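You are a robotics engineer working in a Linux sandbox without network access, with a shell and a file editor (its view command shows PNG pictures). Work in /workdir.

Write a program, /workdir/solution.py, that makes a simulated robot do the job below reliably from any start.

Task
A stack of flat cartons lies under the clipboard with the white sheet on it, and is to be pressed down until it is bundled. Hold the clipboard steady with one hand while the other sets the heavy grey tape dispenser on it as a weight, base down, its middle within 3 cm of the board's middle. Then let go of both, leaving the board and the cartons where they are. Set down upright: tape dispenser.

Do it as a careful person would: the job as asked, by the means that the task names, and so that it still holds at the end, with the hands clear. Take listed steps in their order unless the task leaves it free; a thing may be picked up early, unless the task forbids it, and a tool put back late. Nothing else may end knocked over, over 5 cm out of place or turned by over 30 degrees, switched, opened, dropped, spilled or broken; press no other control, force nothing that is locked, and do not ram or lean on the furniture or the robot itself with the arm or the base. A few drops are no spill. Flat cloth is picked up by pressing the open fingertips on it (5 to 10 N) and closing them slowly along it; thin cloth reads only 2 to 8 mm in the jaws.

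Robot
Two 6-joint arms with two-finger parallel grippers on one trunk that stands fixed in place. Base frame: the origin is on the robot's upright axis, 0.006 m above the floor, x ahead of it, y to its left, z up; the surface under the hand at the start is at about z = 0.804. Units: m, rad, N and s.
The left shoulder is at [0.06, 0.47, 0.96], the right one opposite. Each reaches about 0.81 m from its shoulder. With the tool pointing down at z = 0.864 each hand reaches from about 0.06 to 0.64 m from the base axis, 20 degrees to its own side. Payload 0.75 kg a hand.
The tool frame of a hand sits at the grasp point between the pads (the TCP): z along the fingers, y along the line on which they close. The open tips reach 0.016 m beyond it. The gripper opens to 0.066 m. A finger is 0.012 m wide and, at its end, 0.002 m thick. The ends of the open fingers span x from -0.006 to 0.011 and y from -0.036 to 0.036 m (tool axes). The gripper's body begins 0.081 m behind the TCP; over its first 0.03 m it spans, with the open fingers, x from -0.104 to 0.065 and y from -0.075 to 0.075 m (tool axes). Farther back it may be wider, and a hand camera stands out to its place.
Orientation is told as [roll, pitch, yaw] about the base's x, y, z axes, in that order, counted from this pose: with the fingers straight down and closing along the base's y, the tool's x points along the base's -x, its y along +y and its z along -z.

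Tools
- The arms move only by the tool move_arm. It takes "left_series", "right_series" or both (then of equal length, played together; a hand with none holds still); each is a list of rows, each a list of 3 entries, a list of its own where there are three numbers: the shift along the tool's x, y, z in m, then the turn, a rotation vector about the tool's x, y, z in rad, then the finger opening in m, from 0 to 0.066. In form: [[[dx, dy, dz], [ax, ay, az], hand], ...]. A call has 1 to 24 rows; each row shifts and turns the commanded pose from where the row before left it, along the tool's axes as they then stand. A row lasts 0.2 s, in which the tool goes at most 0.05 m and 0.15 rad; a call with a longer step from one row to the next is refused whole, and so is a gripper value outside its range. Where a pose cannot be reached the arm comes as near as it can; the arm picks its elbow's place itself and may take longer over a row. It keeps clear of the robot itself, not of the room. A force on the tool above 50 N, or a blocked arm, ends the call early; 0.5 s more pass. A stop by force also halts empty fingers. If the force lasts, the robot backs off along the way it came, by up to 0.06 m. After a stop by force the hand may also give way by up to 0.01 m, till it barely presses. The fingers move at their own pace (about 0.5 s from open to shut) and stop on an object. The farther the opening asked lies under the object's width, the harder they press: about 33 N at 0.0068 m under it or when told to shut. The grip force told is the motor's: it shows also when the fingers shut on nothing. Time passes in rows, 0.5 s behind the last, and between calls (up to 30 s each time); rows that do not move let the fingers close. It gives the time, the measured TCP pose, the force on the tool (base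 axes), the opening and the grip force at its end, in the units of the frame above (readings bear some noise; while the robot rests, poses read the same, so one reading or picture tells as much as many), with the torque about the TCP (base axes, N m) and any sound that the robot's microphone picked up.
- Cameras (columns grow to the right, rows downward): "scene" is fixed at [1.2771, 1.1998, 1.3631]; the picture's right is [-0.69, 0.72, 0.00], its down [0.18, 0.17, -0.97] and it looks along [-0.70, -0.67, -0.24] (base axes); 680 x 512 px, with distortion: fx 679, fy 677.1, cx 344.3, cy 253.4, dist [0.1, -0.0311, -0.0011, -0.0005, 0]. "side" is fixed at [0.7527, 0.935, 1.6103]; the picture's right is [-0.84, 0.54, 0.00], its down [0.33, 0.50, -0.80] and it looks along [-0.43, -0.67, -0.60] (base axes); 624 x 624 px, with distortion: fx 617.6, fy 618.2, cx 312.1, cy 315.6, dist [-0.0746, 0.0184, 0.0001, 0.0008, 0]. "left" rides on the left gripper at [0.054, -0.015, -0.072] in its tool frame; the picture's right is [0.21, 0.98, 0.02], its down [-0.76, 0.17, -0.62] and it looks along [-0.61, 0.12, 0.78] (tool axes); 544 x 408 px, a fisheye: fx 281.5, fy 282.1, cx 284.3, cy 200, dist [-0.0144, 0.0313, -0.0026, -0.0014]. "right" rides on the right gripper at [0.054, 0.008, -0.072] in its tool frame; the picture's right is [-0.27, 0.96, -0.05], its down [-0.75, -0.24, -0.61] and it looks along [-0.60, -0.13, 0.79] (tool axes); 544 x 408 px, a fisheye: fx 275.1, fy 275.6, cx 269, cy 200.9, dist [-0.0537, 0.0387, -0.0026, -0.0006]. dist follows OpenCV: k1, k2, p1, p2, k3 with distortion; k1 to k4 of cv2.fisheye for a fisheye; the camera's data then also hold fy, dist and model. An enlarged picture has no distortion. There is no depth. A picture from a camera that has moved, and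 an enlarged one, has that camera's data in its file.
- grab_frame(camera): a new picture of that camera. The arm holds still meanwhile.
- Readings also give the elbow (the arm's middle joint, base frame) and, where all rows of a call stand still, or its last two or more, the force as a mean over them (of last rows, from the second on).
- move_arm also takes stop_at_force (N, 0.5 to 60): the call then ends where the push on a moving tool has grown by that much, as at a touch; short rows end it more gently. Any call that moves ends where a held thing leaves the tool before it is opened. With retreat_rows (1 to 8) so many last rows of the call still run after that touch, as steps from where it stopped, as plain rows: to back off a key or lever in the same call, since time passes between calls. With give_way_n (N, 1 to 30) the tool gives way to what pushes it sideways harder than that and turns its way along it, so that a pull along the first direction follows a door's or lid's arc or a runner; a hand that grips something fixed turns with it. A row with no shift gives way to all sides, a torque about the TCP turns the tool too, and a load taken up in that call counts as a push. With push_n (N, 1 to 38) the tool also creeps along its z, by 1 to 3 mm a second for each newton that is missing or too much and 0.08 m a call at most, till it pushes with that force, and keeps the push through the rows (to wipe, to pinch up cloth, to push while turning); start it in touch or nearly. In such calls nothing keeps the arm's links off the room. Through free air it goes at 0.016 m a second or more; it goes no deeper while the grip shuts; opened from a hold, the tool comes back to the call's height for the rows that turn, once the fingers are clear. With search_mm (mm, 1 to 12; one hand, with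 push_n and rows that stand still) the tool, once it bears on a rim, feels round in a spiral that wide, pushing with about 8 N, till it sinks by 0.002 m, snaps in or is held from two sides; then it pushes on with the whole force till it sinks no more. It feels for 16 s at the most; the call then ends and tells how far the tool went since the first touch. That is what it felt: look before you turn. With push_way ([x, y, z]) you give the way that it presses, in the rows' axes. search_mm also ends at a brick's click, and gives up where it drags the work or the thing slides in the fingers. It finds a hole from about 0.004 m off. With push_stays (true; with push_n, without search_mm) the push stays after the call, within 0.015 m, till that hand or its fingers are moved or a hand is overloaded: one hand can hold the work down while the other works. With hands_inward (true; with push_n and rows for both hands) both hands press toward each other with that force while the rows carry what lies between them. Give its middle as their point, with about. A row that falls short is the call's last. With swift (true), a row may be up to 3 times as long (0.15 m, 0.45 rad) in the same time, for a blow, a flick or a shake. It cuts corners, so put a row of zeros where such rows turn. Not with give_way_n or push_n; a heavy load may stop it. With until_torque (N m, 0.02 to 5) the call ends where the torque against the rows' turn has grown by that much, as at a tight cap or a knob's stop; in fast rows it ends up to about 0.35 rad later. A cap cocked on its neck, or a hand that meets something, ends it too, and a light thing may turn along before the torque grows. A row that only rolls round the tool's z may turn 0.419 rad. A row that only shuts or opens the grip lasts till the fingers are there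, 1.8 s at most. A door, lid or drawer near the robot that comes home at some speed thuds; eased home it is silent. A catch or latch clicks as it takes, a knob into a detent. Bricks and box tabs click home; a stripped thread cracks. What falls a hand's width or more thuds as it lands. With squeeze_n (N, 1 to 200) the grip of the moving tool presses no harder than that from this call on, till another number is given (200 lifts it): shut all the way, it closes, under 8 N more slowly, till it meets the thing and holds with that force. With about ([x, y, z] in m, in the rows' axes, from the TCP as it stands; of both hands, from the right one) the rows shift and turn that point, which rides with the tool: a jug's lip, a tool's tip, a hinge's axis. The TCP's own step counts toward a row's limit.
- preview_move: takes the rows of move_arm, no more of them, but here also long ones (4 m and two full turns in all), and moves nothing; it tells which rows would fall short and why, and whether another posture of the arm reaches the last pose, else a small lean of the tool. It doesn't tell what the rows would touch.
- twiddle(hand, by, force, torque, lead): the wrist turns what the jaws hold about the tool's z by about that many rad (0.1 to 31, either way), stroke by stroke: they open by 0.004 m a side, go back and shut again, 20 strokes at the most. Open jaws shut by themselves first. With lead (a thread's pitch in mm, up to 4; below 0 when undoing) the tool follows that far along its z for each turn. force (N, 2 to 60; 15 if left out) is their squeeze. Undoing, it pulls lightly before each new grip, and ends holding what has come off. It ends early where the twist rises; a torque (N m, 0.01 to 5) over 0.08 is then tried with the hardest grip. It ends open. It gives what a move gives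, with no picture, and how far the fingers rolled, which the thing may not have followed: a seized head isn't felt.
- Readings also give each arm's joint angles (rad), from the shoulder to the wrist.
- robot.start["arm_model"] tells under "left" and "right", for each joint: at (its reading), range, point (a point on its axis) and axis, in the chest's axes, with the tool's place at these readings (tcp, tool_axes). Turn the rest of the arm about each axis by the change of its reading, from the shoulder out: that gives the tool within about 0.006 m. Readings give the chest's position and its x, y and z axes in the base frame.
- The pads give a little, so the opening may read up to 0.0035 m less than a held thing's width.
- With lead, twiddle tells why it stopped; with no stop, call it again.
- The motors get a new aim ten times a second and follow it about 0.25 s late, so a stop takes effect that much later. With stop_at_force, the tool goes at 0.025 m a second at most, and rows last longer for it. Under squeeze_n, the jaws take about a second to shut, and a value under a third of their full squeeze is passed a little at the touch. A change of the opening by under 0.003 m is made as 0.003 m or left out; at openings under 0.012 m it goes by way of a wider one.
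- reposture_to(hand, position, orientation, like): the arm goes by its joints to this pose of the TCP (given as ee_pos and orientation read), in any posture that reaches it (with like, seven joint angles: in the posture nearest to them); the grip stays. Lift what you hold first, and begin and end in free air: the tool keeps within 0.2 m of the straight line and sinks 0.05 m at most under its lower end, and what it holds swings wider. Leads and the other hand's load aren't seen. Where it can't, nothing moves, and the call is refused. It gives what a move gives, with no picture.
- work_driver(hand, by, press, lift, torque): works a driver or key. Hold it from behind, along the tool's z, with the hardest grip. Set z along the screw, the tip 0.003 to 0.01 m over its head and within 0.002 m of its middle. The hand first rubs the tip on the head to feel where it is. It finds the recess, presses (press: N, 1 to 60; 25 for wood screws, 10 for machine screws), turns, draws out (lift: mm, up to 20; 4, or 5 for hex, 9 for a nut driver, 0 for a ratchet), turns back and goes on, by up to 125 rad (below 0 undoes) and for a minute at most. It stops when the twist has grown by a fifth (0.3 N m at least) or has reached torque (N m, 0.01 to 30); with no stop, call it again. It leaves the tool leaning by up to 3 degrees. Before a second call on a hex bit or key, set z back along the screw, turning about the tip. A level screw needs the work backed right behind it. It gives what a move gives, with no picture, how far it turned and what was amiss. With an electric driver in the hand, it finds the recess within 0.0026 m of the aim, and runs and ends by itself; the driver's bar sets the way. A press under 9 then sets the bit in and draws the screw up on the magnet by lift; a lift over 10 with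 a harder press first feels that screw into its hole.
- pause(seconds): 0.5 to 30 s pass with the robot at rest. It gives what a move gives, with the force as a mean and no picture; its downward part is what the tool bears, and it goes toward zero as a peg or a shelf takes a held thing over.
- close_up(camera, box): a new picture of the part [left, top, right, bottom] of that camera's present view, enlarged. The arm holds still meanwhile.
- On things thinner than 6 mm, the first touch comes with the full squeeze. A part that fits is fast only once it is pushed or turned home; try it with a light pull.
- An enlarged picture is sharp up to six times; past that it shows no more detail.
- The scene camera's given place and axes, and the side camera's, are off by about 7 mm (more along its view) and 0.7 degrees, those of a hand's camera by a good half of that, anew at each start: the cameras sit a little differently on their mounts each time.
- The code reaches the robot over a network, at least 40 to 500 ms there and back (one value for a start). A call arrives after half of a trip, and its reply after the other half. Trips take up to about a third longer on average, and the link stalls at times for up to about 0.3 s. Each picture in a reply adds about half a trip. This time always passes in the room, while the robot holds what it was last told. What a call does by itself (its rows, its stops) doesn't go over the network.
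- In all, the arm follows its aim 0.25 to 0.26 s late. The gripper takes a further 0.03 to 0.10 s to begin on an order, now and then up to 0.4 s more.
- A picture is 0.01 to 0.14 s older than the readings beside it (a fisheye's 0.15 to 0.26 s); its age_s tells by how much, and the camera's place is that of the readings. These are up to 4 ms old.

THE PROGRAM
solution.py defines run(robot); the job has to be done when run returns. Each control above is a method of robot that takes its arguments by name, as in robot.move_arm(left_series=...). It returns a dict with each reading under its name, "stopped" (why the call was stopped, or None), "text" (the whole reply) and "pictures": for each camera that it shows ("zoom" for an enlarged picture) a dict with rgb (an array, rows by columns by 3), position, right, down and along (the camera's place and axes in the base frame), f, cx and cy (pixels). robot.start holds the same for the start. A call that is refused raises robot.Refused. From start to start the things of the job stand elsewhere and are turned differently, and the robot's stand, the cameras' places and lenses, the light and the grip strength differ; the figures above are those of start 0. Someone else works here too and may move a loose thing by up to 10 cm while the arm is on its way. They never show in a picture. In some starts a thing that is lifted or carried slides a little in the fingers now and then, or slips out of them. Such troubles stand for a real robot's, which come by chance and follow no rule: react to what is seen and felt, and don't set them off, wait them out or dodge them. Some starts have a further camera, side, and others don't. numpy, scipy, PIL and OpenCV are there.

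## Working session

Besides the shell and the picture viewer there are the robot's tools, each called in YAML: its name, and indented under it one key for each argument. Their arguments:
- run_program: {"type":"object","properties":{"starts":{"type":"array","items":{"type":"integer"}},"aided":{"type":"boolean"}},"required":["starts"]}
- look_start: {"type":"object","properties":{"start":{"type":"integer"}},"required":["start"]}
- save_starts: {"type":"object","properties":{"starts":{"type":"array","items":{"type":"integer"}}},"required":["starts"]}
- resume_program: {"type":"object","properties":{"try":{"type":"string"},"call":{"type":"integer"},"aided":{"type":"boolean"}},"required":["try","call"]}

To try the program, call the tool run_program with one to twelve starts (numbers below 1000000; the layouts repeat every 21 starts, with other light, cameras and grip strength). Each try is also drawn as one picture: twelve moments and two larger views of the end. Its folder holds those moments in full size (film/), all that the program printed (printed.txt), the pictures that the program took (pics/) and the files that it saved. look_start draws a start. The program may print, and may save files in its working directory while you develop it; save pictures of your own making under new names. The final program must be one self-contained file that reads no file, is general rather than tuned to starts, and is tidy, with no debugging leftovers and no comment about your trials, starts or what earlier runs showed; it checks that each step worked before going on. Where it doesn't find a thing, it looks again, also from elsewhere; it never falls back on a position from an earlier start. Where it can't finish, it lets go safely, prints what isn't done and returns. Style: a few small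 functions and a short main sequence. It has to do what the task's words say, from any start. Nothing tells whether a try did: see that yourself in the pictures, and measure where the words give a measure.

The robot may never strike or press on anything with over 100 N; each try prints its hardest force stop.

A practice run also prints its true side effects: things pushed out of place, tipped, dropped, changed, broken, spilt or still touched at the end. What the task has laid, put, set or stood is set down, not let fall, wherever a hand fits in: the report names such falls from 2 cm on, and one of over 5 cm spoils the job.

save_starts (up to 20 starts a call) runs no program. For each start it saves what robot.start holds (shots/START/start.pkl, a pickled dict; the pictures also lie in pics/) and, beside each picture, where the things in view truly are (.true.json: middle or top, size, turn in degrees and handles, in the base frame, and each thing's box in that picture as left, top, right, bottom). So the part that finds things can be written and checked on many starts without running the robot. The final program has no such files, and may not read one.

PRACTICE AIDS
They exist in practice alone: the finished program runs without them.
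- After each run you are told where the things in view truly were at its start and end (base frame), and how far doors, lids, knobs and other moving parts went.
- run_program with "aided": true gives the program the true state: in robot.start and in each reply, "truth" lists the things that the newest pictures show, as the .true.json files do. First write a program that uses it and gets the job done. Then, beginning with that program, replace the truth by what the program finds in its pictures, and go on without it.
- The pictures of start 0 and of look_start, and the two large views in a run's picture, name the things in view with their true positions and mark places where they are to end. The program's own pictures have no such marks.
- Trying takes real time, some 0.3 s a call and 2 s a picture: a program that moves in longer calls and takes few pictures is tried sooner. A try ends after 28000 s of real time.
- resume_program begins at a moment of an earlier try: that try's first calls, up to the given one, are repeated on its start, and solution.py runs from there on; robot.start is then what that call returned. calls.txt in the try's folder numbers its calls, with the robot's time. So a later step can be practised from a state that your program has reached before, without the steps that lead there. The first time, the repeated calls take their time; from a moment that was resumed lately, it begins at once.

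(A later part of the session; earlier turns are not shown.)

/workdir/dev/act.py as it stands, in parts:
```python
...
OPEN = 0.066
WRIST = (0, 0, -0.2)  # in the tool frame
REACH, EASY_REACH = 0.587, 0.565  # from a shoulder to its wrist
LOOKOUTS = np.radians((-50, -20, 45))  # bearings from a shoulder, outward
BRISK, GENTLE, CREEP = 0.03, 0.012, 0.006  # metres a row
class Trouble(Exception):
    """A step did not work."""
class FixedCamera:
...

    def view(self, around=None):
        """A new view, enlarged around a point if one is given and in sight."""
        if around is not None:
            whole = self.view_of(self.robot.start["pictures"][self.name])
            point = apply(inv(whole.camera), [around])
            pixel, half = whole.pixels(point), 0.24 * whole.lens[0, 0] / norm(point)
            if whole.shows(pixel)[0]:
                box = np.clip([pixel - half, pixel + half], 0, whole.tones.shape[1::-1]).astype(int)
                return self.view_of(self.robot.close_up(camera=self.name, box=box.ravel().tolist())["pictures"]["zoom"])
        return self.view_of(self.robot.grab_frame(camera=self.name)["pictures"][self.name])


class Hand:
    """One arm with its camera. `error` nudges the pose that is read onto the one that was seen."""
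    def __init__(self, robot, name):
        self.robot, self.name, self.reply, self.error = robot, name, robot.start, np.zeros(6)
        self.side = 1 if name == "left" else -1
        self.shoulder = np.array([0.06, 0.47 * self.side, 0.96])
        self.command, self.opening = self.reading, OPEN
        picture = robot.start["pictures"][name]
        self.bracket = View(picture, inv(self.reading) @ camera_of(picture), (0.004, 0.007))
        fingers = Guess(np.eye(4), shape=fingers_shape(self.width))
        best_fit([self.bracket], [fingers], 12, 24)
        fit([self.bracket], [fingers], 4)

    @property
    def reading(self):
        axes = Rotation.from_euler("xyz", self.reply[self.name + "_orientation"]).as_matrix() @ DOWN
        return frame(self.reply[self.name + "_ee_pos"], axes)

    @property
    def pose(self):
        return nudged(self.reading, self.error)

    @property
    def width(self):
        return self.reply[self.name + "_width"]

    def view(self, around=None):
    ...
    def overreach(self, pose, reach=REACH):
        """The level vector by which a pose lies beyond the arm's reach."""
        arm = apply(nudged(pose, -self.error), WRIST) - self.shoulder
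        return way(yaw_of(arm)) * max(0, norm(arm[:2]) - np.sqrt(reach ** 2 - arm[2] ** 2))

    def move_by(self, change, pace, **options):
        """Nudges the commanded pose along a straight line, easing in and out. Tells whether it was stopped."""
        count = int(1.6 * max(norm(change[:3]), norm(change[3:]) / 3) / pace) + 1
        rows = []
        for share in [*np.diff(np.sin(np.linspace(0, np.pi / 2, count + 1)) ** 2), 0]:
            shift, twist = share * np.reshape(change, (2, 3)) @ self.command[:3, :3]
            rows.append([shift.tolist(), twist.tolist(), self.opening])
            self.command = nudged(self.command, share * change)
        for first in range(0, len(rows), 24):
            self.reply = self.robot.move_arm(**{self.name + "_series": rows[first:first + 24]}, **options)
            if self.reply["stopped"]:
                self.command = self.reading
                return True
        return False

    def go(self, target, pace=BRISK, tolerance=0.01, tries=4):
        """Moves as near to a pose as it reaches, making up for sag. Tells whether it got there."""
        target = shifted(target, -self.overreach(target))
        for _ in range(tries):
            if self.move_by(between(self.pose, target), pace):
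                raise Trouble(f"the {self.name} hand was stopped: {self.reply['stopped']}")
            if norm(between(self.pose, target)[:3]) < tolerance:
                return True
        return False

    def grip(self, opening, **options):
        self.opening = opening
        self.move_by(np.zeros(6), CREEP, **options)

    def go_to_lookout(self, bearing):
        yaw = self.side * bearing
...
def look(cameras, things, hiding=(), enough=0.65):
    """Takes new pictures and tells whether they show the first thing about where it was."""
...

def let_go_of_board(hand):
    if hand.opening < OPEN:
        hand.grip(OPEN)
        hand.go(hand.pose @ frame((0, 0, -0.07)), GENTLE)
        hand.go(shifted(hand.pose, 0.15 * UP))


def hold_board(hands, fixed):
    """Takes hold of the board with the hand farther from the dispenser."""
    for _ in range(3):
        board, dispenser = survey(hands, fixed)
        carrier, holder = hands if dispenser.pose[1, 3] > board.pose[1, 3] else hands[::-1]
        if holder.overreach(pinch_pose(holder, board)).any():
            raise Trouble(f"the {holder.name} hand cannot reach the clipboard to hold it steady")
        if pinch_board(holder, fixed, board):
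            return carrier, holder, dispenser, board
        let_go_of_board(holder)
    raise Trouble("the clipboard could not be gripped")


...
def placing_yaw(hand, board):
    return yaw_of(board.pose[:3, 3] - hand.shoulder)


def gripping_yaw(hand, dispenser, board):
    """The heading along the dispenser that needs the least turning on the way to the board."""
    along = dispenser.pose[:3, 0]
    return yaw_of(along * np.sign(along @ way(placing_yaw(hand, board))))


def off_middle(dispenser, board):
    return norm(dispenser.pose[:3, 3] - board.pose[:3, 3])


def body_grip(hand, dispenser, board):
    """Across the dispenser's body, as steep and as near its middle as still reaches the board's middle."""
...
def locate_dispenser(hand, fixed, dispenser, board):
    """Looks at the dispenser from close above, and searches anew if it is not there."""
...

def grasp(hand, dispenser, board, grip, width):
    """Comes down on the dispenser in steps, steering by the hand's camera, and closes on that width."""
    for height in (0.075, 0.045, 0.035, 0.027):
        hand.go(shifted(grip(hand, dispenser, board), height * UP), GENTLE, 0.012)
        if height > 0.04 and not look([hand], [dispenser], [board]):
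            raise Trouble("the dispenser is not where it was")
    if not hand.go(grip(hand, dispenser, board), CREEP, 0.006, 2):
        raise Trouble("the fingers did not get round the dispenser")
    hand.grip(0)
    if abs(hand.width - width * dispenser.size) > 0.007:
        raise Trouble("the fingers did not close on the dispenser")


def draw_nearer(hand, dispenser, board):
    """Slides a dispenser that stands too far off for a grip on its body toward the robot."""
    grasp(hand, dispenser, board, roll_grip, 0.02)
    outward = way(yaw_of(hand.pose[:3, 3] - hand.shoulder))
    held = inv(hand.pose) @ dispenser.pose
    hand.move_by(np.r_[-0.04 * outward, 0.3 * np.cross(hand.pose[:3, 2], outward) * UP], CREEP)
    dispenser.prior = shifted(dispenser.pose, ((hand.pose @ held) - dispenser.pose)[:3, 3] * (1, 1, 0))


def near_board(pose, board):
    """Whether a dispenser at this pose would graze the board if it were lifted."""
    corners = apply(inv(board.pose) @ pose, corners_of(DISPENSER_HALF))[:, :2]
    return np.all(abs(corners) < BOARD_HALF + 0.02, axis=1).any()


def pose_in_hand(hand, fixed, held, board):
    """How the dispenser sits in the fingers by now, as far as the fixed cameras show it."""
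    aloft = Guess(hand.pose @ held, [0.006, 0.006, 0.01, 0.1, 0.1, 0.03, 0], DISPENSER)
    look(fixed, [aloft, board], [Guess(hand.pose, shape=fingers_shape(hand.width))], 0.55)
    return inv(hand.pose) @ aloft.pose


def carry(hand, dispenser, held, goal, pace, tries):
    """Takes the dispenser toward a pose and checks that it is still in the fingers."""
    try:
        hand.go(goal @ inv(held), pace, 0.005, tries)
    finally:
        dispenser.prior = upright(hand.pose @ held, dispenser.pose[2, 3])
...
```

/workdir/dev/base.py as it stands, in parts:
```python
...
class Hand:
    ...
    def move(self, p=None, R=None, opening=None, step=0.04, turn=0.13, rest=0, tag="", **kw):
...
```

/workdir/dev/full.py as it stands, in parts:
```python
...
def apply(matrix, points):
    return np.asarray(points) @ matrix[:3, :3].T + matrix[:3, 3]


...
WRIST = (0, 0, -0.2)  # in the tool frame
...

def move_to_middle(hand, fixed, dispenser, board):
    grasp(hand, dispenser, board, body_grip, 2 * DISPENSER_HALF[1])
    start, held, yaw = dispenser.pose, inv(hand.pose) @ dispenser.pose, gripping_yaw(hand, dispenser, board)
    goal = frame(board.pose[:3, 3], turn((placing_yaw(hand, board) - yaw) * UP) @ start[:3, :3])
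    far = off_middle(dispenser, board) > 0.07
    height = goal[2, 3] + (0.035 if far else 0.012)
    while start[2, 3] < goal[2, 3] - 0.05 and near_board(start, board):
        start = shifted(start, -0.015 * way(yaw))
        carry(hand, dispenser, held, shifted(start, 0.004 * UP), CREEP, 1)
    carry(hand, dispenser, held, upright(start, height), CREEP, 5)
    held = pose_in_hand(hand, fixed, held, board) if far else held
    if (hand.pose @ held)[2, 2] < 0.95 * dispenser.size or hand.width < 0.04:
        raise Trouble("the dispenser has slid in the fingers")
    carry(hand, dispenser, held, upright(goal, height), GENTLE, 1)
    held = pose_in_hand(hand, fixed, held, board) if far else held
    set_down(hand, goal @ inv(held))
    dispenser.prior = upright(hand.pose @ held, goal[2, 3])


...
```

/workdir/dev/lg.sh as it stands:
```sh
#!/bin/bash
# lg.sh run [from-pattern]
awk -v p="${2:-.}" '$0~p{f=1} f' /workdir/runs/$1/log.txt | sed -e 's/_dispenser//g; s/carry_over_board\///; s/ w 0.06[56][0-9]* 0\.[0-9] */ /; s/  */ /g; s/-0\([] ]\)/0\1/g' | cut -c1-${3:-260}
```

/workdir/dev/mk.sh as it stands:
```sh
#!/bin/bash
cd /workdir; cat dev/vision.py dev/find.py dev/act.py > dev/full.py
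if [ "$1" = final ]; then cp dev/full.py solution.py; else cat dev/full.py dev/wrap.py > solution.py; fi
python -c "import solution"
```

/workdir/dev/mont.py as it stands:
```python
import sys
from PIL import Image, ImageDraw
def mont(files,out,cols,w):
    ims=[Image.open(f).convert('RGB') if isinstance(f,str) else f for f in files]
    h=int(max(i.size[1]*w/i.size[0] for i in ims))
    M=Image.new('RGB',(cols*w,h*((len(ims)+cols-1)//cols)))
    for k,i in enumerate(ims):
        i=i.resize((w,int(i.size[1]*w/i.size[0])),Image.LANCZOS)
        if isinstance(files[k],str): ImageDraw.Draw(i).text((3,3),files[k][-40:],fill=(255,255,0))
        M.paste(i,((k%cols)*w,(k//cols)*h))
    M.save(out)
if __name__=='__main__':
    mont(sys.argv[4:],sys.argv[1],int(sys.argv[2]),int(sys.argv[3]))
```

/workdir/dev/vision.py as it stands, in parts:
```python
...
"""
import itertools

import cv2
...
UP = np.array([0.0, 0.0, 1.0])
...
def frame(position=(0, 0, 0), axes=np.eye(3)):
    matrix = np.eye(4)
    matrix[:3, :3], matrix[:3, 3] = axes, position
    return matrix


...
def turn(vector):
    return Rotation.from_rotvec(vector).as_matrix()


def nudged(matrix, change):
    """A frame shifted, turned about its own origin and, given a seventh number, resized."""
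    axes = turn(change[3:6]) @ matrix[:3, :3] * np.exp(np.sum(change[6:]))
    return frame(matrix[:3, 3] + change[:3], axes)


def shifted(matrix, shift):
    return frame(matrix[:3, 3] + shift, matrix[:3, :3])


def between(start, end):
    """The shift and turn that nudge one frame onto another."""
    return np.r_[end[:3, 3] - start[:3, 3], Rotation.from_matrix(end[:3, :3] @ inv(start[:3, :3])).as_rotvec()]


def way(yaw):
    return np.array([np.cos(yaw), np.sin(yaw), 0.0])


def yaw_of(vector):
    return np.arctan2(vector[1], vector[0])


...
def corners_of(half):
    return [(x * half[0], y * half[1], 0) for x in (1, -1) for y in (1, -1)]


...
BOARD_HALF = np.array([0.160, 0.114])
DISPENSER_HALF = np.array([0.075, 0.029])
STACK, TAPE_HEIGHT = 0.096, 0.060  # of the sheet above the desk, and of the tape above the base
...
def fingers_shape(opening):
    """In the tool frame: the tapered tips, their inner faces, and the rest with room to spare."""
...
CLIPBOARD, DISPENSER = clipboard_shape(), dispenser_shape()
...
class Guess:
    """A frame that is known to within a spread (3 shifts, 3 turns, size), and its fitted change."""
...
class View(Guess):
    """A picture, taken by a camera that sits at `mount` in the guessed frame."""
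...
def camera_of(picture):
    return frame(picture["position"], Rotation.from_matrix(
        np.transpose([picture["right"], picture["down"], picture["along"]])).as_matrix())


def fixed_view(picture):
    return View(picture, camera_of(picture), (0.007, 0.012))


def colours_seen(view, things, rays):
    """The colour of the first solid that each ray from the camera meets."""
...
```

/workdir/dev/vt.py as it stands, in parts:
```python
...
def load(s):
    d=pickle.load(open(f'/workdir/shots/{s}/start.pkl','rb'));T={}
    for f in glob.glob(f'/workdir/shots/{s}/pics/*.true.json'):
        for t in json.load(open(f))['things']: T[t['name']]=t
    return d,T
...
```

View /workdir/dev/a.png

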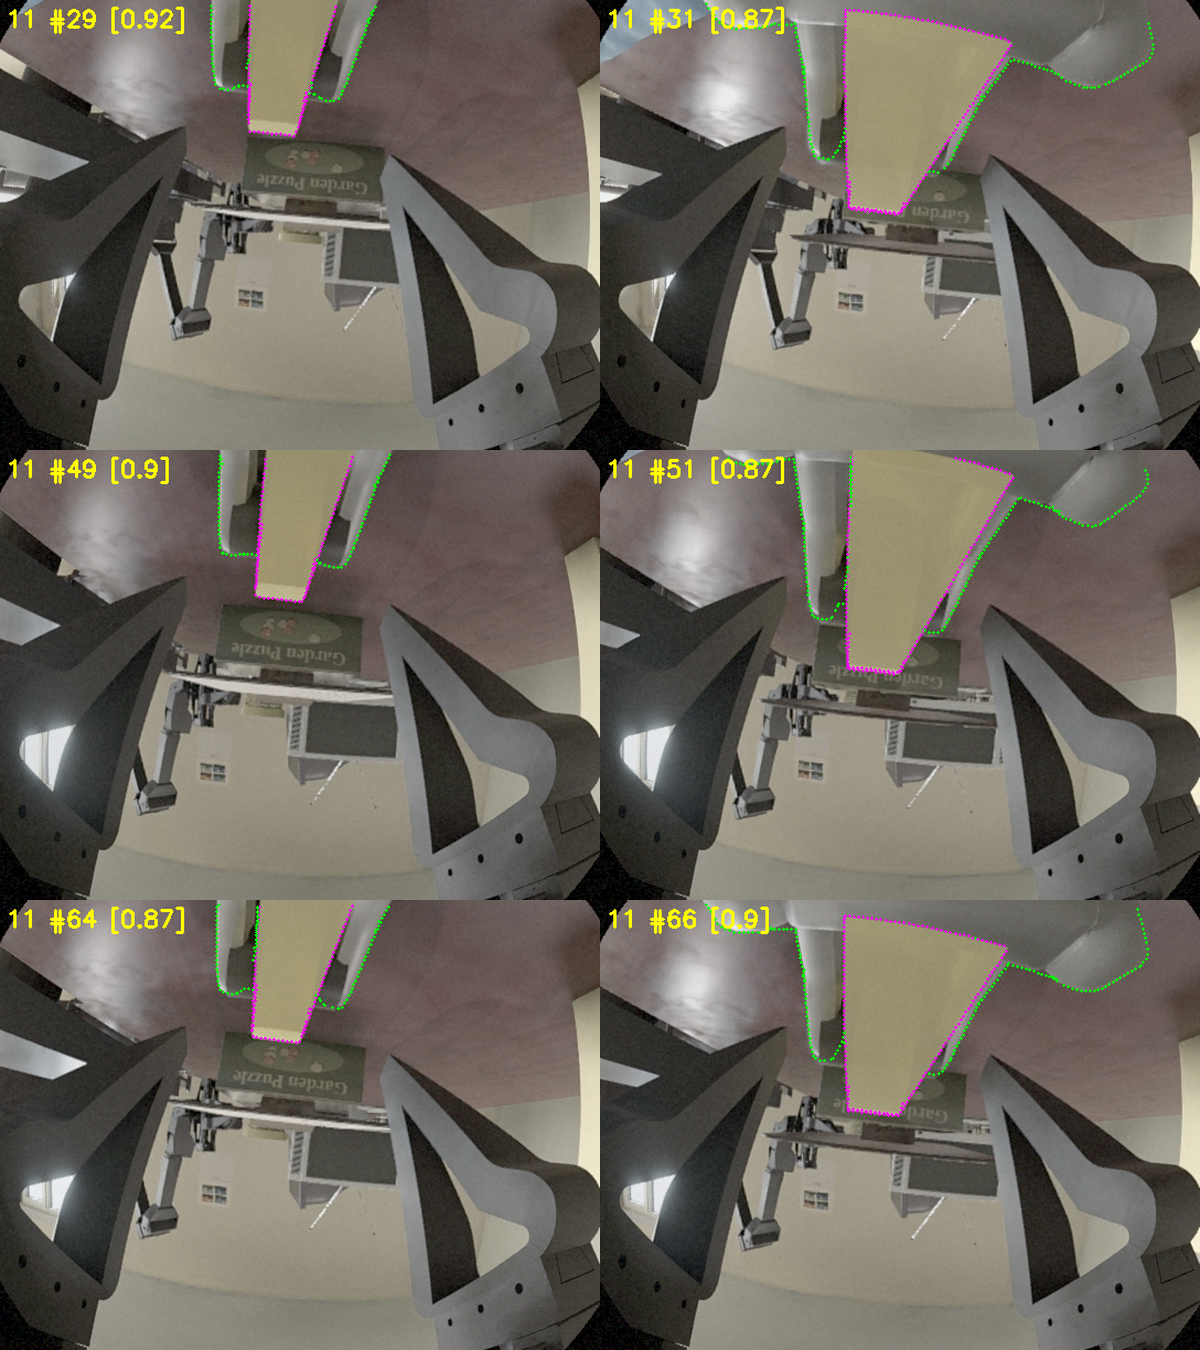

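View /workdir/runs/011_start11/film.png

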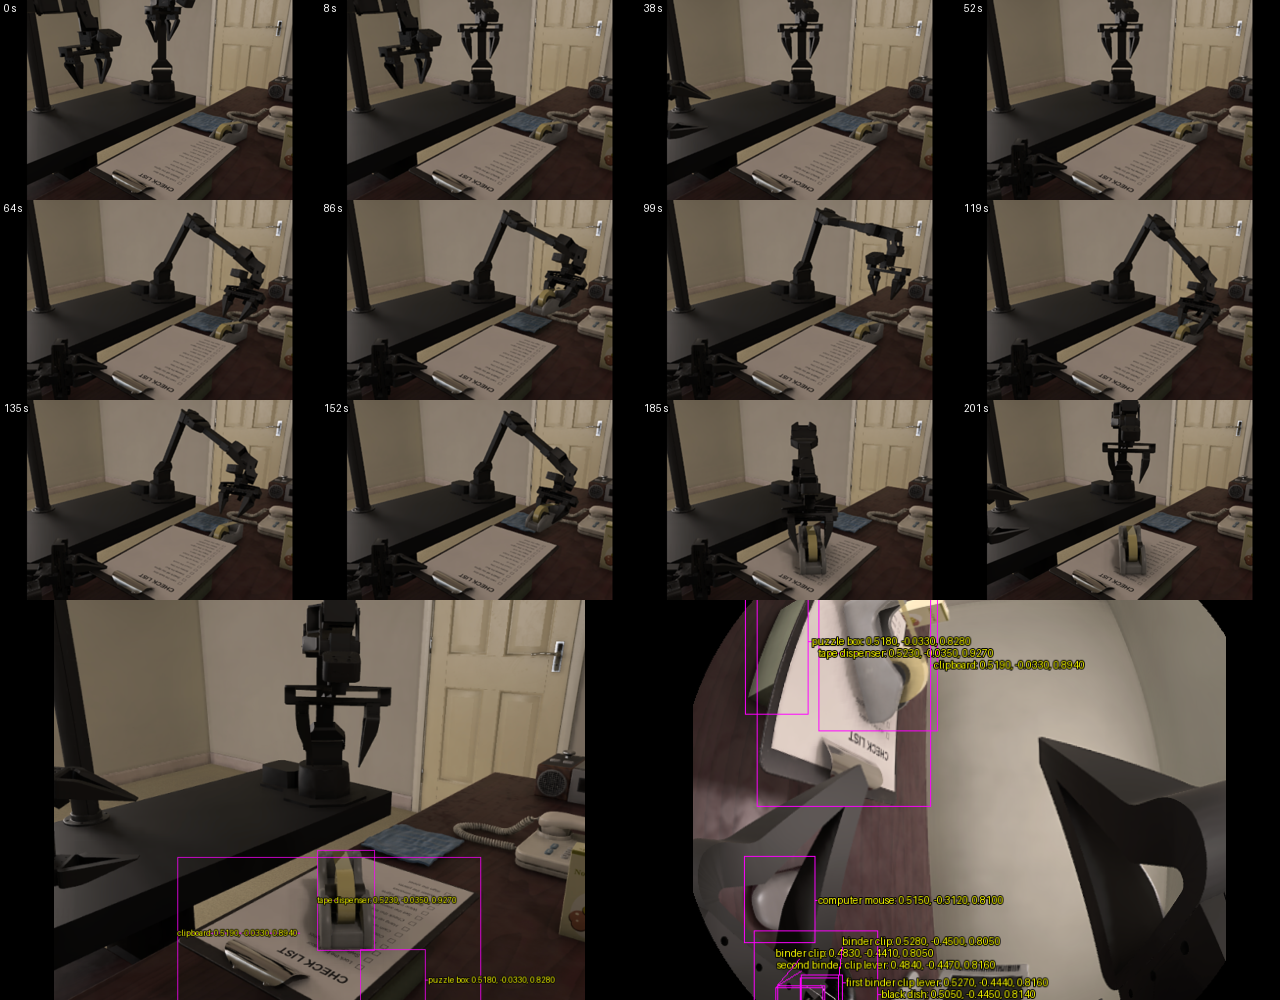

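```bash
cd /workdir && python - <<'E'
import glob,re,numpy as np
R=[]
for d in sorted(glob.glob('runs/0*')):
    if int(d.split('/')[-1][:3])<9: continue
    lines=open(d+'/log.txt').read().split('\n')
    k=0
    for l in lines:
        if 'FIT' in l and 'grasp' in l: k+=1; continue
        if 'grasp' not in l: k=0; continue
        m=re.search(r'by \[(.*?)\].*miss\[(.*?)\].*lag \[(.*?)\] F \[(.*?)\]',l)
        if m and k==2:
            by,miss,lag,F=[np.array(g.split(),float) for g in m.groups()]
            R.append((*by,*miss,lag[2],F[2]))
            if abs(miss[2])>4 or np.hypot(*miss[:2])>3 or F[2]>9: print(d[5:],l.split()[0],by,miss,lag[2],F)
R=np.array(R);print(len(R),np.percentile(R[:,7],[0,10,50,90,95]),np.percentile(np.hypot(R[:,3],R[:,4]),[10,50,90,95]))
E
```

```text
010_start16 26 [-0.  2. -6.] [ 2.3 -2.5 14.5] -25.0 [ 25. -10.  -2.]
010_start16 27 [ -2.   2. -15.] [ 0.  -0.2 11.5] -14.0 [-0. -0.  1.]
010_start16 28 [ -0.   0. -20.] [0.3 0.8 9.7] -4.0 [ 9. -2.  6.]
010_start16 50 [  1.  -2. -26.] [-0.9  1.2 -4.5] -7.0 [-15.   4.   5.]
010_start2 35 [ 0.  0. -8.] [2.9 1.2 1.7] 4.0 [-7.  5.  6.]
010_start20 23 [  0.  -2. -10.] [ 1.1  3.4 -0.5] -1.0 [4. 0. 4.]
010_start3 27 [  3.  -1. -24.] [-3.1 -0.2 -0.9] 4.0 [-14.   4.   8.]
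011_start11 52 [ -0.   0. -10.] [3.1 0.6 1.7] 8.0 [2. 0. 8.]
011_start11 53 [ -3.  -1. -10.] [3.  1.  9.5] 18.0 [ 1.  2. 17.]
011_start11 54 [ -3.  -1. -37.] [ 6.7 -1.8 36.8] 0.0 [3. 1. 1.]
011_start11 55 [ -7.   2. -37.] [ 7.2 -1.9 36.6] 37.0 [-11.   6.  35.]
011_start19 76 [  0.   1. -27.] [-4.3 -0.7 -3.3] 7.0 [-15.   4.   8.]
011_start5 27 [  0.  -0. -27.] [-3.7  1.9 -2.2] 5.0 [-13.   5.   9.]
011_start6 33 [ -2.  -2. -13.] [-3.2 -0.3 -3.3] 3.0 [-18.   3.   5.]
68 [-2.  4.  5.  8.  8.] [0.39678393 1.12161167 3.17780388 3.95429225]
```

```bash
cd /workdir && dev/lg.sh 011_start19 weigh_down 280 | grep -B4 -A22 'held thing' | sed 's/weigh_down\///; s/move_to_middle/mtm/'; python - <<'E'
import glob,pickle,numpy as np,sys
sys.path.insert(0,'/workdir/dev')
from full import *
for d in sorted(glob.glob('/workdir/runs/01*')):
    L=pickle.load(open(d+'/log.pkl','rb')); o=''
    for e in L:
        if e[0]!='move': continue
        _,n,name,cmd,rd,err,r=e
        sh=np.array([.06,.47*(1 if name=='left' else -1),.96])
        if .04<r[name+'_width']<.064 and r[name+'_gripper_force']>10:
            a=apply(rd,WRIST)-sh; F=np.array(r[name+'_force'])
            o+=' %d/%d/%+d'%(1000*norm(a),rd[2,3]*100,F@a/norm(a))
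    print(d.split('/')[-1],o[:260])
E
```

```text
48 99s l mtm/grasp by [0 1 -27] at [570.6 157.9 742.4] miss[-0.3 -1.0 -0.7][0.3 -0.2 -0.2] lag [-2 -4 4] F [-11 5 7] 
49 100s l igh_down/mtm/grasp/grip by [0 0 0] at [571.3 157.6 742.5] lag [-1 -5 4] F [-5 2 6] w 0.055 33.1 
50 102s l mtm/carry by [-3 15 4] at [567.9 164.0 742.4] miss[-0.2 -8.3 -4.1][-0.6 0.1 0.3] lag [-1 -13 0] F [18 -10 -3] w 0.055 33.3 T[573 168 754] y-77.0 t0
51 104s l mtm/carry by [-3 23 4] at [563.6 187.3 742.6] miss[-1.3 0.4 -3.9][-0.0 0.5 -0.4] lag [-3 -13 -4] F [17 -10 -4] w 0.055 32.7 T[568 191 754] y-78.0 t0
52 109s l mtm/carry by [1 0 127] at [562.1 197.4 796.2] miss[-2.8 10.5 -73.0][1.3 1.3 -0.2] lag [0 0 0] F [-3 1 1] w 0.0178 33.3 stopped in row 19 (left hand): the held thing left the tool; the commanded pose is now the measured one T[565 204 754] y-78.0 t1
53 114s l mtm/carry by [3 -10 73] at [557.9 191.9 835.2] miss[-7.0 5.0 -34.0][1.3 3.3 -0.0] lag [-7 5 -34] F [2 0 -16] w 0.0178 33.1 T[561 197 795] y-78.0 t2 C[522 -73 814] y176.0 t1
54 116s l mtm/carry by [7 -5 34] at [564.9 185.9 867.4] miss[-0.0 -1.0 -1.8][0.6 0.1 -0.0] lag [-7 4 -36] F [1 -1 -16] w 0.0178 32.8 T[570 191 827] y-78.0 t3
 FIT 56 h_down/mtm/pose_in_hand [0.84 0.85 0.85 1.00] views [-6.1 0.5 2.2][0.0 -0.5 0.2] [-6.6 1.2 6.3][0.0 -0.6 0.2] things [568.1 184.1 791.6]y-77.2 t2.5 s0.955 [522.9 -79.6 809.8]y-93.0 t0.0 s0.955 
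57 121s l _down/let_go_of/set_down by [0 0 -30] at [570.8 183.7 869.3] lag [-1 2 -4] F [7 0 0] w 0.0178 33.4 T[578 189 829] y-78.0 t6
58 123s l _down/let_go_of/set_down by [-6 2 -30] at [566.1 184.4 844.1] lag [0 0 1] F [0 1 0] w 0.0178 33.0 T[572 189 803] y-78.0 t3 C[523 -73 814] y176.0 t1
59 126s l _down/let_go_of/set_down by [-1 2 -30] at [563.8 186.1 813.4] lag [-1 0 0] F [-1 0 1] w 0.0178 33.3 T[569 192 772] y-78.0 t2
60 128s l _down/let_go_of/set_down by [1 0 -23] at [565.2 186.2 795.4] lag [-1 1 5] F [-16 6 7] w 0.0178 33.0 T[569 194 754] y-77.0 t0
61 130s l _down/let_go_of/set_down by [0 0 -14] at [569.6 183.3 795.3] lag [4 -2 18] F [-18 7 16] w 0.0178 33.1 T[574 190 754] y-77.0 t0 C[522 -73 814] y176.0 t1
62 131s l /let_go_of/set_down/grip by [0 0 0] at [566.4 185.9 781.9] lag [1 1 5] F [-17 7 6] C[523 -73 814] y176.0 t1
63 132s l eigh_down/let_go_of/grip by [0 0 0] at [566.4 185.9 781.9] lag [1 1 5] F [-17 5 8] 
64 135s l let_go_of by [0 0 80] at [562.7 187.7 838.5] miss[-3.7 1.8 -23.4][0.5 1.8 0.3] lag [-3 3 -18] F [7 -2 -9] 
65 136s l let_go_of by [4 -2 23] at [565.3 186.2 861.0] miss[-1.1 0.3 -0.9][0.5 0.6 -0.0] lag [-4 3 -19] F [0 1 -8] 
66 139s l locate by [-12 51 17] at [556.2 236.0 888.4] miss[2.6 -1.3 10.3][-1.4 2.0 -1.0] lag [-1 2 -9] F [-9 4 -7] 
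 FIT 67 locate [0.92 1.00] views [-1.9 1.8 2.9][-1.6 -3.5 -0.0] things [571.8 187.6 718.1]y-77.1 t0.0 s0.955 [522.9 -79.6 809.8]y-93.0 t0.0 s0.955 
69 147s l mtm/grasp by [15 -39 -71] at [572.6 195.3 839.4] miss[3.3 -3.0 19.0][0.3 -5.0 0.2] lag [2 -1 10] F [4 -1 6] 
70 149s l mtm/grasp by [-3 3 -19] at [567.2 198.6 815.7] miss[-2.1 0.3 -4.7][-0.3 0.2 -0.1] lag [0 -1 5] F [-19 3 5] 
 FIT 71 mtm/grasp [0.92] views [0.2 0.5 -1.2][1.1 3.1 0.1] things [569.6 181.6 718.1]y-77.6 t0.0 s0.955 
72 151s l mtm/grasp by [0 -7 -24] at [571.6 194.4 793.7] miss[4.4 2.0 3.2][0.0 0.1 0.1] lag [4 1 8] F [1 1 5] 
 FIT 73 mtm/grasp [0.87] views [0.1 -0.0 -1.5][0.4 0.4 0.0] things [569.3 181.3 718.1]y-77.5 t0.0 s0.955 
74 153s l mtm/grasp by [-5 -2 -12] at [568.1 191.7 782.2] miss[1.1 -0.4 1.8][0.2 -0.1 0.0] lag [5 1 10] F [5 0 5] 
75 154s l mtm/grasp by [-1 0 -10] at [566.8 191.5 772.0] miss[-0.2 -0.6 -0.4][0.2 -0.1 0.0] lag [5 0 10] F [5 0 5] 
76 157s l mtm/grasp by [0 1 -27] at [562.7 191.4 742.1] miss[-4.3 -0.7 -3.3][-0.2 0.5 0.0] lag [1 -1 7] F [-15 4 8] 
010_start0 
010_start16  505/80/-10 496/80/+22 484/80/+20 500/91/-2 503/93/-4 586/96/-41 580/93/+10 578/92/-1 576/91/+7 574/91/+7 572/90/+12 572/90/+8 572/90/+7 571/90/+12 570/90/+6
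010_start2  499/71/-13 497/71/+18 489/71/+18 484/71/+14 482/71/+14 477/71/+18 475/82/-2 477/84/+7 568/85/-33 565/83/+0 562/81/+5 561/81/+5 561/80/+6 561/80/+2 561/80/+0
010_start20  516/83/-19 525/92/+0 530/96/-2 589/98/-39 593/95/-31 592/94/+6 590/93/+6 589/92/+10 587/92/+25 587/92/+16 586/92/+19 586/92/+19 585/92/+7 542/93/-10 544/93/-10 544/93/+9 544/93/+0 544/93/+14 544/93/+6 583/97/-36 583/96/-22 583/94/-25 582/94/+5 581/93/-9 581/9
010_start3  458/73/-16 458/82/-2 459/85/-1 564/88/-34 575/85/-37 575/83/-4 571/82/+6 571/82/-33 571/82/-18
010_start7  440/73/-8 438/83/-3 442/85/-3 598/89/-43 593/86/+8 589/84/+29 589/84/+23 588/84/+34 588/84/+29 587/84/+26 587/84/+24
011_start0  550/82/+6 550/82/+1 550/82/-6 550/82/-19 572/94/-3 571/93/-10 568/93/+24 568/96/+12 580/98/-36 572/96/-3 566/94/+3 565/93/-2 563/93/-1 562/92/+2 562/92/-18
011_start11  468/81/-2 482/91/-2 489/94/-2 447/81/+0 460/91/-4 468/94/+0 560/95/-33 549/93/+9 544/92/+11 543/92/+1 542/92/+7 541/91/+9 540/91/+1
011_start12  386/84/-5 408/95/-3 415/98/-4 559/99/-32 556/97/-22 553/96/+3 551/96/+3 549/95/+0 549/95/+4 548/95/+4
011_start17  581/81/-23 581/81/-7 581/81/-8 583/81/-31 584/81/-32 586/81/-29 584/81/-2 582/81/-29 581/81/-3 579/81/-2 577/81/-1 519/81/-19 520/81/-13 495/81/-16 490/81/+19 479/81/+15 472/81/+15 467/81/+17 460/81/+10 455/81/+17 472/94/-1 473/95/+2 578/97/-14 566/94/+11 564
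011_start19  524/74/-6 518/74/+20 510/74/+19 508/74/-17 499/83/+17 502/86/+0 502/87/+4 565/89/-33 558/87/+0 555/85/+1 554/84/+4 554/83/-3 554/83/+0 554/83/-14
011_start4  451/72/-15 449/82/-2 452/85/+1 568/87/-34 562/85/+7 560/83/+7 560/82/-1 560/82/+3 560/82/-14 560/82/-10
011_start5  444/75/-7 444/75/+3 435/85/+10 434/87/+5 542/88/-27 556/85/-34 556/84/+5 553/83/+6 553/82/+2 553/82/-15 553/82/-23
011_start6  543/73/-11 542/82/+0 548/86/+5 538/89/-26 535/86/-7 533/84/+0 529/83/+3 528/82/-21 529/82/-14 529/82/-12
```

```bash
cd /workdir && cp dev/act.py dev/act_v1.py && python - <<'E'
import re
s=open('dev/act.py').read()
s=s.replace('''REACH, EASY_REACH = 0.587, 0.565  # from a shoulder to its wrist
''','''REACH, EASY_REACH, LIFTING_REACH = 0.587, 0.565, 0.54  # from a shoulder to its wrist
''')
s=s.replace('''        self.command, self.opening = self.reading, OPEN
''','''        self.command, self.opening, self.stops = self.reading, OPEN, 0
        self.load = None  # the dispenser's pose in the tool frame
        self.support = None  # the tool's pose when the dispenser last stood on something
''')
s=s.replace('''    def view(self, around=None):
        picture = self.robot.grab_frame''','''    @property
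    def presses_down(self):
        return self.reply[self.name + "_force"][2] > 12

    def view(self, around=None):
        picture = self.robot.grab_frame''')
a=s.index('    def move_by('); b=s.index('    def grip(')
s=s[:a]+'''    def move_by(self, change, pace, **options):
        """Nudges the commanded pose along a straight line, easing in and out.

        Friction in a stretched arm can read as a force, so one stop by force only slows the next move.
        """
        count = int(1.6 * max(norm(change[:3]), norm(change[3:]) / 3) / (CREEP / 2 if self.stops else pace)) + 1
        rows = []
        for share in [*np.diff(np.sin(np.linspace(0, np.pi / 2, count + 1)) ** 2), 0]:
            shift, twist = share * np.reshape(change, (2, 3)) @ self.command[:3, :3]
            rows.append([shift.tolist(), twist.tolist(), self.opening])
            self.command = nudged(self.command, share * change)
        for first in range(0, len(rows), 24):
            self.reply = self.robot.move_arm(**{self.name + "_series": rows[first:first + 24]}, **options)
            if self.reply["stopped"]:
                self.command, self.stops = self.reading, self.stops + 1
                if self.stops > 1 or "force" not in self.reply["stopped"]:
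                    raise Trouble(self.reply["stopped"])
                return
        self.stops = 0

    def go(self, target, pace=BRISK, tolerance=0.01, tries=4):
        """Moves as near to a pose as it reaches, making up for sag. Tells whether it got there."""
        target = shifted(target, -self.overreach(target))
        for _ in range(tries):
            self.move_by(between(self.pose, target), pace)
            if norm(between(self.pose, target)[:3]) < tolerance:
                return True
        return False

'''+s[b:]
a=s.index('def let_go_of_board'); b=s.index('def hold_board')
s=s[:a]+s[b:]
s=s.replace('let_go_of_board(holder)\n    raise','let_go(holder)\n    raise')
a=s.index('def grasp(')
s=s[:a]+'''def grasp(hand, dispenser, board, grip, width):
    """Comes down on the dispenser in steps, steering by the hand's camera, and closes on that width."""
    for height in (0.075, 0.045):
        hand.go(shifted(grip(hand, dispenser, board), height * UP), GENTLE, 0.012)
        if not look([hand], [dispenser], [board]):
            raise Trouble("the dispenser is not where it was")
    for height in (0.04, 0.035, 0.03, 0.024, 0.012, 0, 0, 0):
        arrived = hand.go(shifted(grip(hand, dispenser, board), height * UP), CREEP, 0.007, 1)
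        if (height == 0) if arrived else hand.presses_down:
            break
    if not arrived:
        raise Trouble("the fingers did not get round the dispenser")
    hand.grip(0)
    hand.load, hand.support = inv(hand.pose) @ dispenser.pose, hand.pose
    if abs(hand.width - width * dispenser.size) > 0.007:
        raise Trouble("the fingers did not close on the dispenser")


def drawing_in(hand, pose):
    """A small shift and turn that bring the wrist at this pose nearer to its shoulder."""
    outward = way(yaw_of(pose[:3, 3] - hand.shoulder))
    return np.r_[-0.004 * outward, 0.03 * np.cross(pose[:3, 2], outward) * UP]


def draw_nearer(hand, dispenser, board):
    """Slides a dispenser that stands too far off for a grip on its body toward the robot."""
    grasp(hand, dispenser, board, roll_grip, 0.02)
    hand.move_by(10 * drawing_in(hand, hand.pose), CREEP)
    hand.grip(OPEN)


def way_out(board, pose):
    """The shortest level shift that takes a dispenser at this pose clear of the board's outline."""
    corners = apply(inv(board.pose) @ pose, corners_of(DISPENSER_HALF))[:, :2]
    sides = np.copysign(1, corners.mean(axis=0))
    overlaps = np.maximum(0, BOARD_HALF + 0.02 - np.min(corners * sides, axis=0))
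    return (board.pose[:3, :2] * sides * overlaps)[:, np.argmin(overlaps)]


def upright(pose, height):
    return frame((*pose[:2, 3], height), norm(pose[:3, 0]) * turn(yaw_of(pose[:3, 0]) * UP))


def landed(pose, board):
    """Where a dispenser that is let go at this pose comes to stand."""
    on_board = pose[2, 3] > board.pose[2, 3] - 0.03 and way_out(board, pose).any()
    return upright(pose, board.pose[2, 3] - (0 if on_board else STACK * board.size))


def carry(hand, goal, pace, tries):
    """Takes the dispenser toward a pose and checks that it is still in the fingers."""
    hand.go(goal @ inv(hand.load), pace, 0.005, tries)
    if hand.width < 0.04:
        raise Trouble("the dispenser slipped")


def slide_clear(hand, board, height):
    """Slides the dispenser out from under the board's overhang, and to where the arm is bent enough to lift it."""
    start = place = hand.pose @ hand.load
    for _ in range(25):
        place = shifted(place, way_out(board, place))
        lifted = upright(place, height) @ inv(hand.load)
        if hand.overreach(lifted, LIFTING_REACH).any():
            place = nudged(place, drawing_in(hand, lifted))
    if not np.allclose(place, start):
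        carry(hand, shifted(place, 0.003 * UP), CREEP, 2)
    hand.support = hand.pose


def look_at_load(hand, fixed, board):
    """Sees how the dispenser sits in the fingers by now. Gives the height of its lowest corner over the board."""
    aloft = Guess(hand.pose @ hand.load, [0.006, 0.006, 0.01, 0.1, 0.1, 0.03, 0], DISPENSER)
    look(fixed, [aloft, board], [Guess(hand.pose, shape=fingers_shape(hand.width))], 0.55)
    hand.load = inv(hand.pose) @ aloft.pose
    return apply(aloft.pose, corners_of(DISPENSER_HALF))[:, 2].min() - board.pose[2, 3]


def move_to_middle(hand, fixed, dispenser, board):
    grasp(hand, dispenser, board, body_grip, 2 * DISPENSER_HALF[1])
    swing = placing_yaw(hand, board) - gripping_yaw(hand, dispenser, board)
    goal = frame(board.pose[:3, 3], turn(swing * UP) @ dispenser.pose[:3, :3])
    far = off_middle(dispenser, board) > 0.07
    height = goal[2, 3] + (0.035 if far else 0.012)
    if dispenser.pose[2, 3] < goal[2, 3] - STACK / 2:
        slide_clear(hand, board, height)
    carry(hand, upright(hand.pose @ hand.load, height), CREEP, 5)
    if far and look_at_load(hand, fixed, board) < 0.013:
        raise Trouble("the dispenser hangs too low")
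    carry(hand, upright(goal, height), GENTLE, 1)
    if far:
        look_at_load(hand, fixed, board)
    hand.support = goal @ inv(hand.load)
    set_down(hand)


def set_down(hand):
    """Steers what hangs in the fingers over its support and down, till the hand stops following. Then opens."""
    for _ in range(30):
        if hand.opening == OPEN or hand.width < 0.012:
            return
        change, height = between(hand.pose, shifted(hand.support, -hand.overreach(hand.support))), hand.pose[2, 3]
        step = np.clip(-change[2] / 2, 0.007, 0.02) if norm(change[:2]) < 0.04 else 0
        change *= change[2] < -0.01 or not step
        change[2] = -step
        hand.move_by(change, CREEP)
        if step and height - hand.pose[2, 3] < 0.4 * step and hand.reading[2, 3] > hand.command[2, 3]:
            hand.grip(OPEN)
    raise Trouble("the dispenser found no support")


def let_go(hand):
    """Sets down any load, opens the fingers and moves clear, first backward if one finger is under the board."""
    set_down(hand)
    hand.grip(OPEN)
    hand.load = None
    if abs(hand.pose[2, 1]) > 0.7:
        hand.go(hand.pose @ frame((0, 0, -0.07)), GENTLE)
    hand.go(shifted(hand.pose, 0.1 * UP), GENTLE)


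def weigh_down(hand, fixed, dispenser, board):
    """Moves the dispenser, again if need be, till it is seen standing on the board's middle."""
    locate_dispenser(hand, fixed, dispenser, board)
    for tolerance in np.linspace(0.016, 0.025, 10):
        try:
            if hand.overreach(body_grip(hand, dispenser, board)).any():
                draw_nearer(hand, dispenser, board)
            else:
                move_to_middle(hand, fixed, dispenser, board)
        except Trouble as trouble:
            print("Starting over:", trouble)
            set_down(hand)
        if hand.load is not None:
            dispenser.prior = landed(hand.pose @ hand.load, board)
        let_go(hand)
        locate_dispenser(hand, fixed, dispenser, board)
        if off_middle(dispenser, board) < tolerance:
            return
    raise Trouble("the dispenser is not on the board's middle")


def run(robot):
    hands = [Hand(robot, name) for name in ("left", "right")]
    fixed = [FixedCamera(robot, name) for name in ("scene", "side") if name in robot.start["pictures"]]
    try:
        carrier, holder, dispenser, board = hold_board(hands, fixed)
        weigh_down(carrier, fixed, dispenser, board)
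        let_go(holder)
        if not look([carrier], [dispenser, board], enough=0.55) or off_middle(dispenser, board) > 0.03:
            raise Trouble("the dispenser did not stay on the board's middle")
        let_go(carrier)
        print(f"Done: the dispenser stands {1000 * off_middle(dispenser, board):.0f} mm from the board's middle.")
    except (Trouble, robot.Refused) as trouble:
        print("The clipboard is not weighed down as asked:", trouble)
        for hand in hands:
            with contextlib.suppress(Trouble, robot.Refused):
                let_go(hand)
'''
open('dev/act.py','w').write(s)
v=open('dev/vision.py').read()
v=v.replace('import itertools\n','import contextlib\nimport itertools\n')
v=v.replace('''def fixed_view(picture):
    return View(picture, camera_of(picture), (0.007, 0.012))


''','')
open('dev/vision.py','w').write(v)
E
grep -n fixed_view dev/*.py | cut -c1-150; dev/mk.sh; cat dev/t8.py; python dev/t8.py | head -45
```

```text
dev/full.py:190:def fixed_view(picture):
dev/t4.py:5:    cases.append(([fixed_view(d['pictures'][c]) for c in ('scene','side')],Guess(B,[.0003]*3+[0,0,.005,.001]),[Guess(D,shape=dispenser_sha
dev/t5.py:18:            cases.append(([hand_view(pic,m) if cam=='left' else fixed_view(pic)],Guess(D,SP),[Guess(B,shape=clipboard_shape())]))
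dev/t5.py:22:    cases.append(([hand_view(d['pictures']['left'],mount_of(d,'left'))]+[fixed_view(d['pictures'][c]) for c in ('scene','side')],Guess(D,
dev/t6.py:11:    return [hand_view(P[k],M[k]) for k in('left','right')]+[fixed_view(P[k]) for k in (('scene','side') if side else ('scene',)) if k in 
dev/t7.py:6:    return [View(P[k],camera_of(P[k])@inv(M[k][0]),(.006,.05),M[k][1],fingers_shape(.066)) for k in('left','right')]+[fixed_view(P[k]) for
from rl import *
import vt
for s in range(21):
    d,T=vt.load(s);B,D=vt.true_frames(T)
    h=Hand.__new__(Hand);h.error=np.zeros(6);h.shoulder=np.array([.06,.47,.96]);h.side=1
    b,dd=Guess(B),Guess(D);g=body_grip(h,dd,b);r=roll_grip(h,dd,b)
    yaw=gripping_yaw(h,dd,b);goal=frame(B[:3,3],turn((placing_yaw(h,b)-yaw)*UP)@D[:3,:3])
    print(s,'s %.2f'%b.size,D[:2,3],'yaw %.0f'%np.degrees(yaw),'tilt %.0f'%np.degrees(np.arccos(-g[2,2])),'pick %.3f'%norm(apply(g,WRIST)-h.shoulder),'short %.3f'%norm(h.overreach(goal@inv(D)@g)),'roll dyaw %.0f'%np.degrees(yaw_of(r[:3,2])-yaw),near_board(D,b))Traceback (most recent call last):
  File "/workdir/dev/t8.py", line 8, in <module>
    print(s,'s %.2f'%b.size,D[:2,3],'yaw %.0f'%np.degrees(yaw),'tilt %.0f'%np.degrees(np.arccos(-g[2,2])),'pick %.3f'%norm(apply(g,WRIST)-h.shoulder),'short %.3f'%norm(h.overreach(goal@inv(D)@g)),'roll dyaw %.0f'%np.degrees(yaw_of(r[:3,2])-yaw),near_board(D,b))
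                                                                                                                                                                                                                                                     ^^^^^^^^^^
NameError: name 'near_board' is not defined
```

```bash
cd /workdir && tail -25 dev/act.py && cat dev/vt.py | head -30 && cat dev/t7.py && cat dev/rl.py
```

```text
        if hand.load is not None:
            dispenser.prior = landed(hand.pose @ hand.load, board)
        let_go(hand)
        locate_dispenser(hand, fixed, dispenser, board)
        if off_middle(dispenser, board) < tolerance:
            return
    raise Trouble("the dispenser is not on the board's middle")


def run(robot):
    hands = [Hand(robot, name) for name in ("left", "right")]
    fixed = [FixedCamera(robot, name) for name in ("scene", "side") if name in robot.start["pictures"]]
    try:
        carrier, holder, dispenser, board = hold_board(hands, fixed)
        weigh_down(carrier, fixed, dispenser, board)
        let_go(holder)
        if not look([carrier], [dispenser, board], enough=0.55) or off_middle(dispenser, board) > 0.03:
            raise Trouble("the dispenser did not stay on the board's middle")
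        let_go(carrier)
        print(f"Done: the dispenser stands {1000 * off_middle(dispenser, board):.0f} mm from the board's middle.")
    except (Trouble, robot.Refused) as trouble:
        print("The clipboard is not weighed down as asked:", trouble)
        for hand in hands:
            with contextlib.suppress(Trouble, robot.Refused):
                let_go(hand)
import sys,os;sys.path.insert(0,'/workdir/dev')
os.environ['OMP_NUM_THREADS']='1';os.environ['OPENBLAS_NUM_THREADS']='1'
import pickle,json,glob,time
from vision import *
from PIL import Image
from mont import mont
np.set_printoptions(precision=2,suppress=True,linewidth=200)
def load(s):
    d=pickle.load(open(f'/workdir/shots/{s}/start.pkl','rb'));T={}
    for f in glob.glob(f'/workdir/shots/{s}/pics/*.true.json'):
        for t in json.load(open(f))['things']: T[t['name']]=t
    return d,T
def true_frames(T,s=None):
    C,D=T.get('clipboard'),T.get('tape dispenser');s=s or C['size'][1]/.32
    B=C and frame([*C['centre'][:2],C['centre'][2]-.003*s],s*turn(UP*np.radians(C['yaw']+90)))
    return B,D and frame([*D['centre'][:2],D['centre'][2]-.036*s],s*turn(UP*np.radians(D['yaw'])))
def reading(r,side): return frame(r[side+'_ee_pos'],Rotation.from_euler('xyz',r[side+'_orientation']).as_matrix()@DOWN)
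def draw(view,things,k=1,text='',crop=False):
    im=(255*(view.picture['rgb']/255.)**0.6).astype('uint8');im=cv2.resize(im,None,fx=k,fy=k,interpolation=cv2.INTER_CUBIC);P=[]
    for t in [*things,view]:
        if not len(t.shape): continue
        o=Outline(view,t,things,(1,2,3,4,5,6))
        if t is things[0]: P=o.pixels()*k
        for p,c in zip(o.pixels(),o.colours): cv2.circle(im,tuple(np.round((p+.5)*k-.5).astype(int)),1 if k>1 else 0,[(0,0,0),(255,0,0),(255,0,255),(0,255,0),(0,255,255),(0,0,255),(255,255,0)][c],-1)
    if crop and len(P):
        c=(P.min(0)+P.max(0))/2;h=max(P.max(0)-P.min(0))*.6+10;im=np.array(Image.fromarray(im).crop((c[0]-h,c[1]-h,c[0]+h,c[1]+h)).resize((500,500),Image.LANCZOS))
    cv2.putText(im,text,(5,20),0,.6,(255,255,0),1)
    return Image.fromarray(im)
from scipy.spatial import cKDTree
def shape_fit(cases,maker,a,sig,iters=5,search=24,wanted=(1,2,3,4,6),minq=.5,h=.2,tries=(1,)):
from rl import *
import vt
from multiprocessing import Pool
def views_of(s,side=True):
    d,T=vt.load(s);M=pickle.load(open(f'/workdir/shots/{s}/mounts.pkl','rb'));P=d['pictures']
    return [View(P[k],camera_of(P[k])@inv(M[k][0]),(.006,.05),M[k][1],fingers_shape(.066)) for k in('left','right')]+[fixed_view(P[k]) for k in (('scene','side') if side else ('scene',)) if k in P],T
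def one(a):
    s,side=a
    V,T=views_of(s,side);B,D=vt.true_frames(T)
    board=Guess(B,[.03,.03,.03,0,0,.1,.05],CLIPBOARD);q=best_fit(V,[board],2,40)[:,0]
    for v,k in zip(V,q):
        if k>.65: v.prior=v.pose
        v.change=np.zeros(7)
    F, heights = [], apply(board.pose, [(0, 0, TAPE_HEIGHT - STACK), (0, 0, TAPE_HEIGHT)])[:, 2]
    for place in itertools.islice(patches(V, YELLOW, (0.12, 0.02), heights, 0.005), 4):
        for yaw in (0, np.pi):
            prior = place @ frame(axes=board.size * turn(yaw * UP)) @ frame(-TAPE_HEIGHT * UP)
            d = Guess(prior, STANDING, DISPENSER)
            sh = best_fit(V, [d], 3, 16, [board])[:,0]
            F.append((sh,np.array([standing_out(v,[d,board],DISPENSER_HALF,(TAPE,GREY),YELLOW) for v in V]),d))
    F.sort(key=lambda f:-np.sum(f[0]**2*np.clip(f[1],0,.3)));n=0;m=0;o=f'{s} '
    for i,(sh,y,b) in enumerate(F):
        e=between(D,b.pose);ok=norm(e[:3])<.04 and abs(e[5])<.5
        if ok and not m: o+=f'| TRUE#{i} {sh} {y} ';m=1
        elif norm(e[:3])>.07 and n<1: o+=f'| {"WRONG" if i==0 else ""} {sh} {y} {e[:3]}';n+=1
    return o
if __name__=='__main__':
    with Pool(2) as p:
        for o in p.imap(one,[(s,int(sys.argv[1])) for s in range(40)]): print(o)
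import sys,os;sys.path.insert(0,'/workdir/dev')
os.environ['OMP_NUM_THREADS']='1';os.environ['OPENBLAS_NUM_THREADS']='1'
import pickle,glob,time
from full import *
from PIL import Image
from mont import mont
np.set_printoptions(precision=2,suppress=True,linewidth=200)
def shp(s): return CLIPBOARD if s=='C' else DISPENSER if s=='D' else [(c,ConvexHull(p)) for c,p in s]
def gs(p):
    g=Guess(p[0],p[1],shp(p[3]));g.change=p[2].copy();return g
def fits(run):
    for e in pickle.load(open(f'/workdir/runs/{run}/log.pkl','rb')):
        if e[0]=='fit':
            V=[]
            for pic,m,p in e[3]:
                v=View(pic,p[0],(0,0),m,shp(p[3]));v.spread=p[1];v.change=p[2].copy();V.append(v)
            yield dict(n=e[1],where=e[2],views=V,things=[gs(p) for p in e[4]],hiding=[gs(p) for p in e[5]],shares=e[6],truth=e[7],search=e[8])
def draw(view,things,text='',hiding=()):
    im=(255*(view.picture['rgb']/255.)**0.6).astype('uint8').copy()
    for t in things:
        o=Outline(view,t,[*things,*hiding],(1,2,3))
        for p,c in zip(o.pixels(),o.colours): cv2.circle(im,tuple(np.round(p).astype(int)),1,[(0,0,0),(255,0,0),(255,0,255),(0,255,0)][c],-1)
    cv2.putText(im,text,(5,24),0,.7,(255,255,0),2)
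    return Image.fromarray(im)
if __name__=='__main__':
    ims=[]
    for a in sys.argv[3:]:
        run,pat,*idx=a.split(':')
        for f in fits(run):
            if pat in f['where'] or pat==str(f['n']):
                ims+=[draw(v,f['things'],f"{run[9:]} #{f['n']} {s}",f['hiding']) for i,(v,s) in enumerate(zip(f['views'],f['shares'])) if not idx or str(i) in idx[0]]
    mont(ims,'/workdir/dev/a.png',int(sys.argv[1]),int(sys.argv[2]))
```

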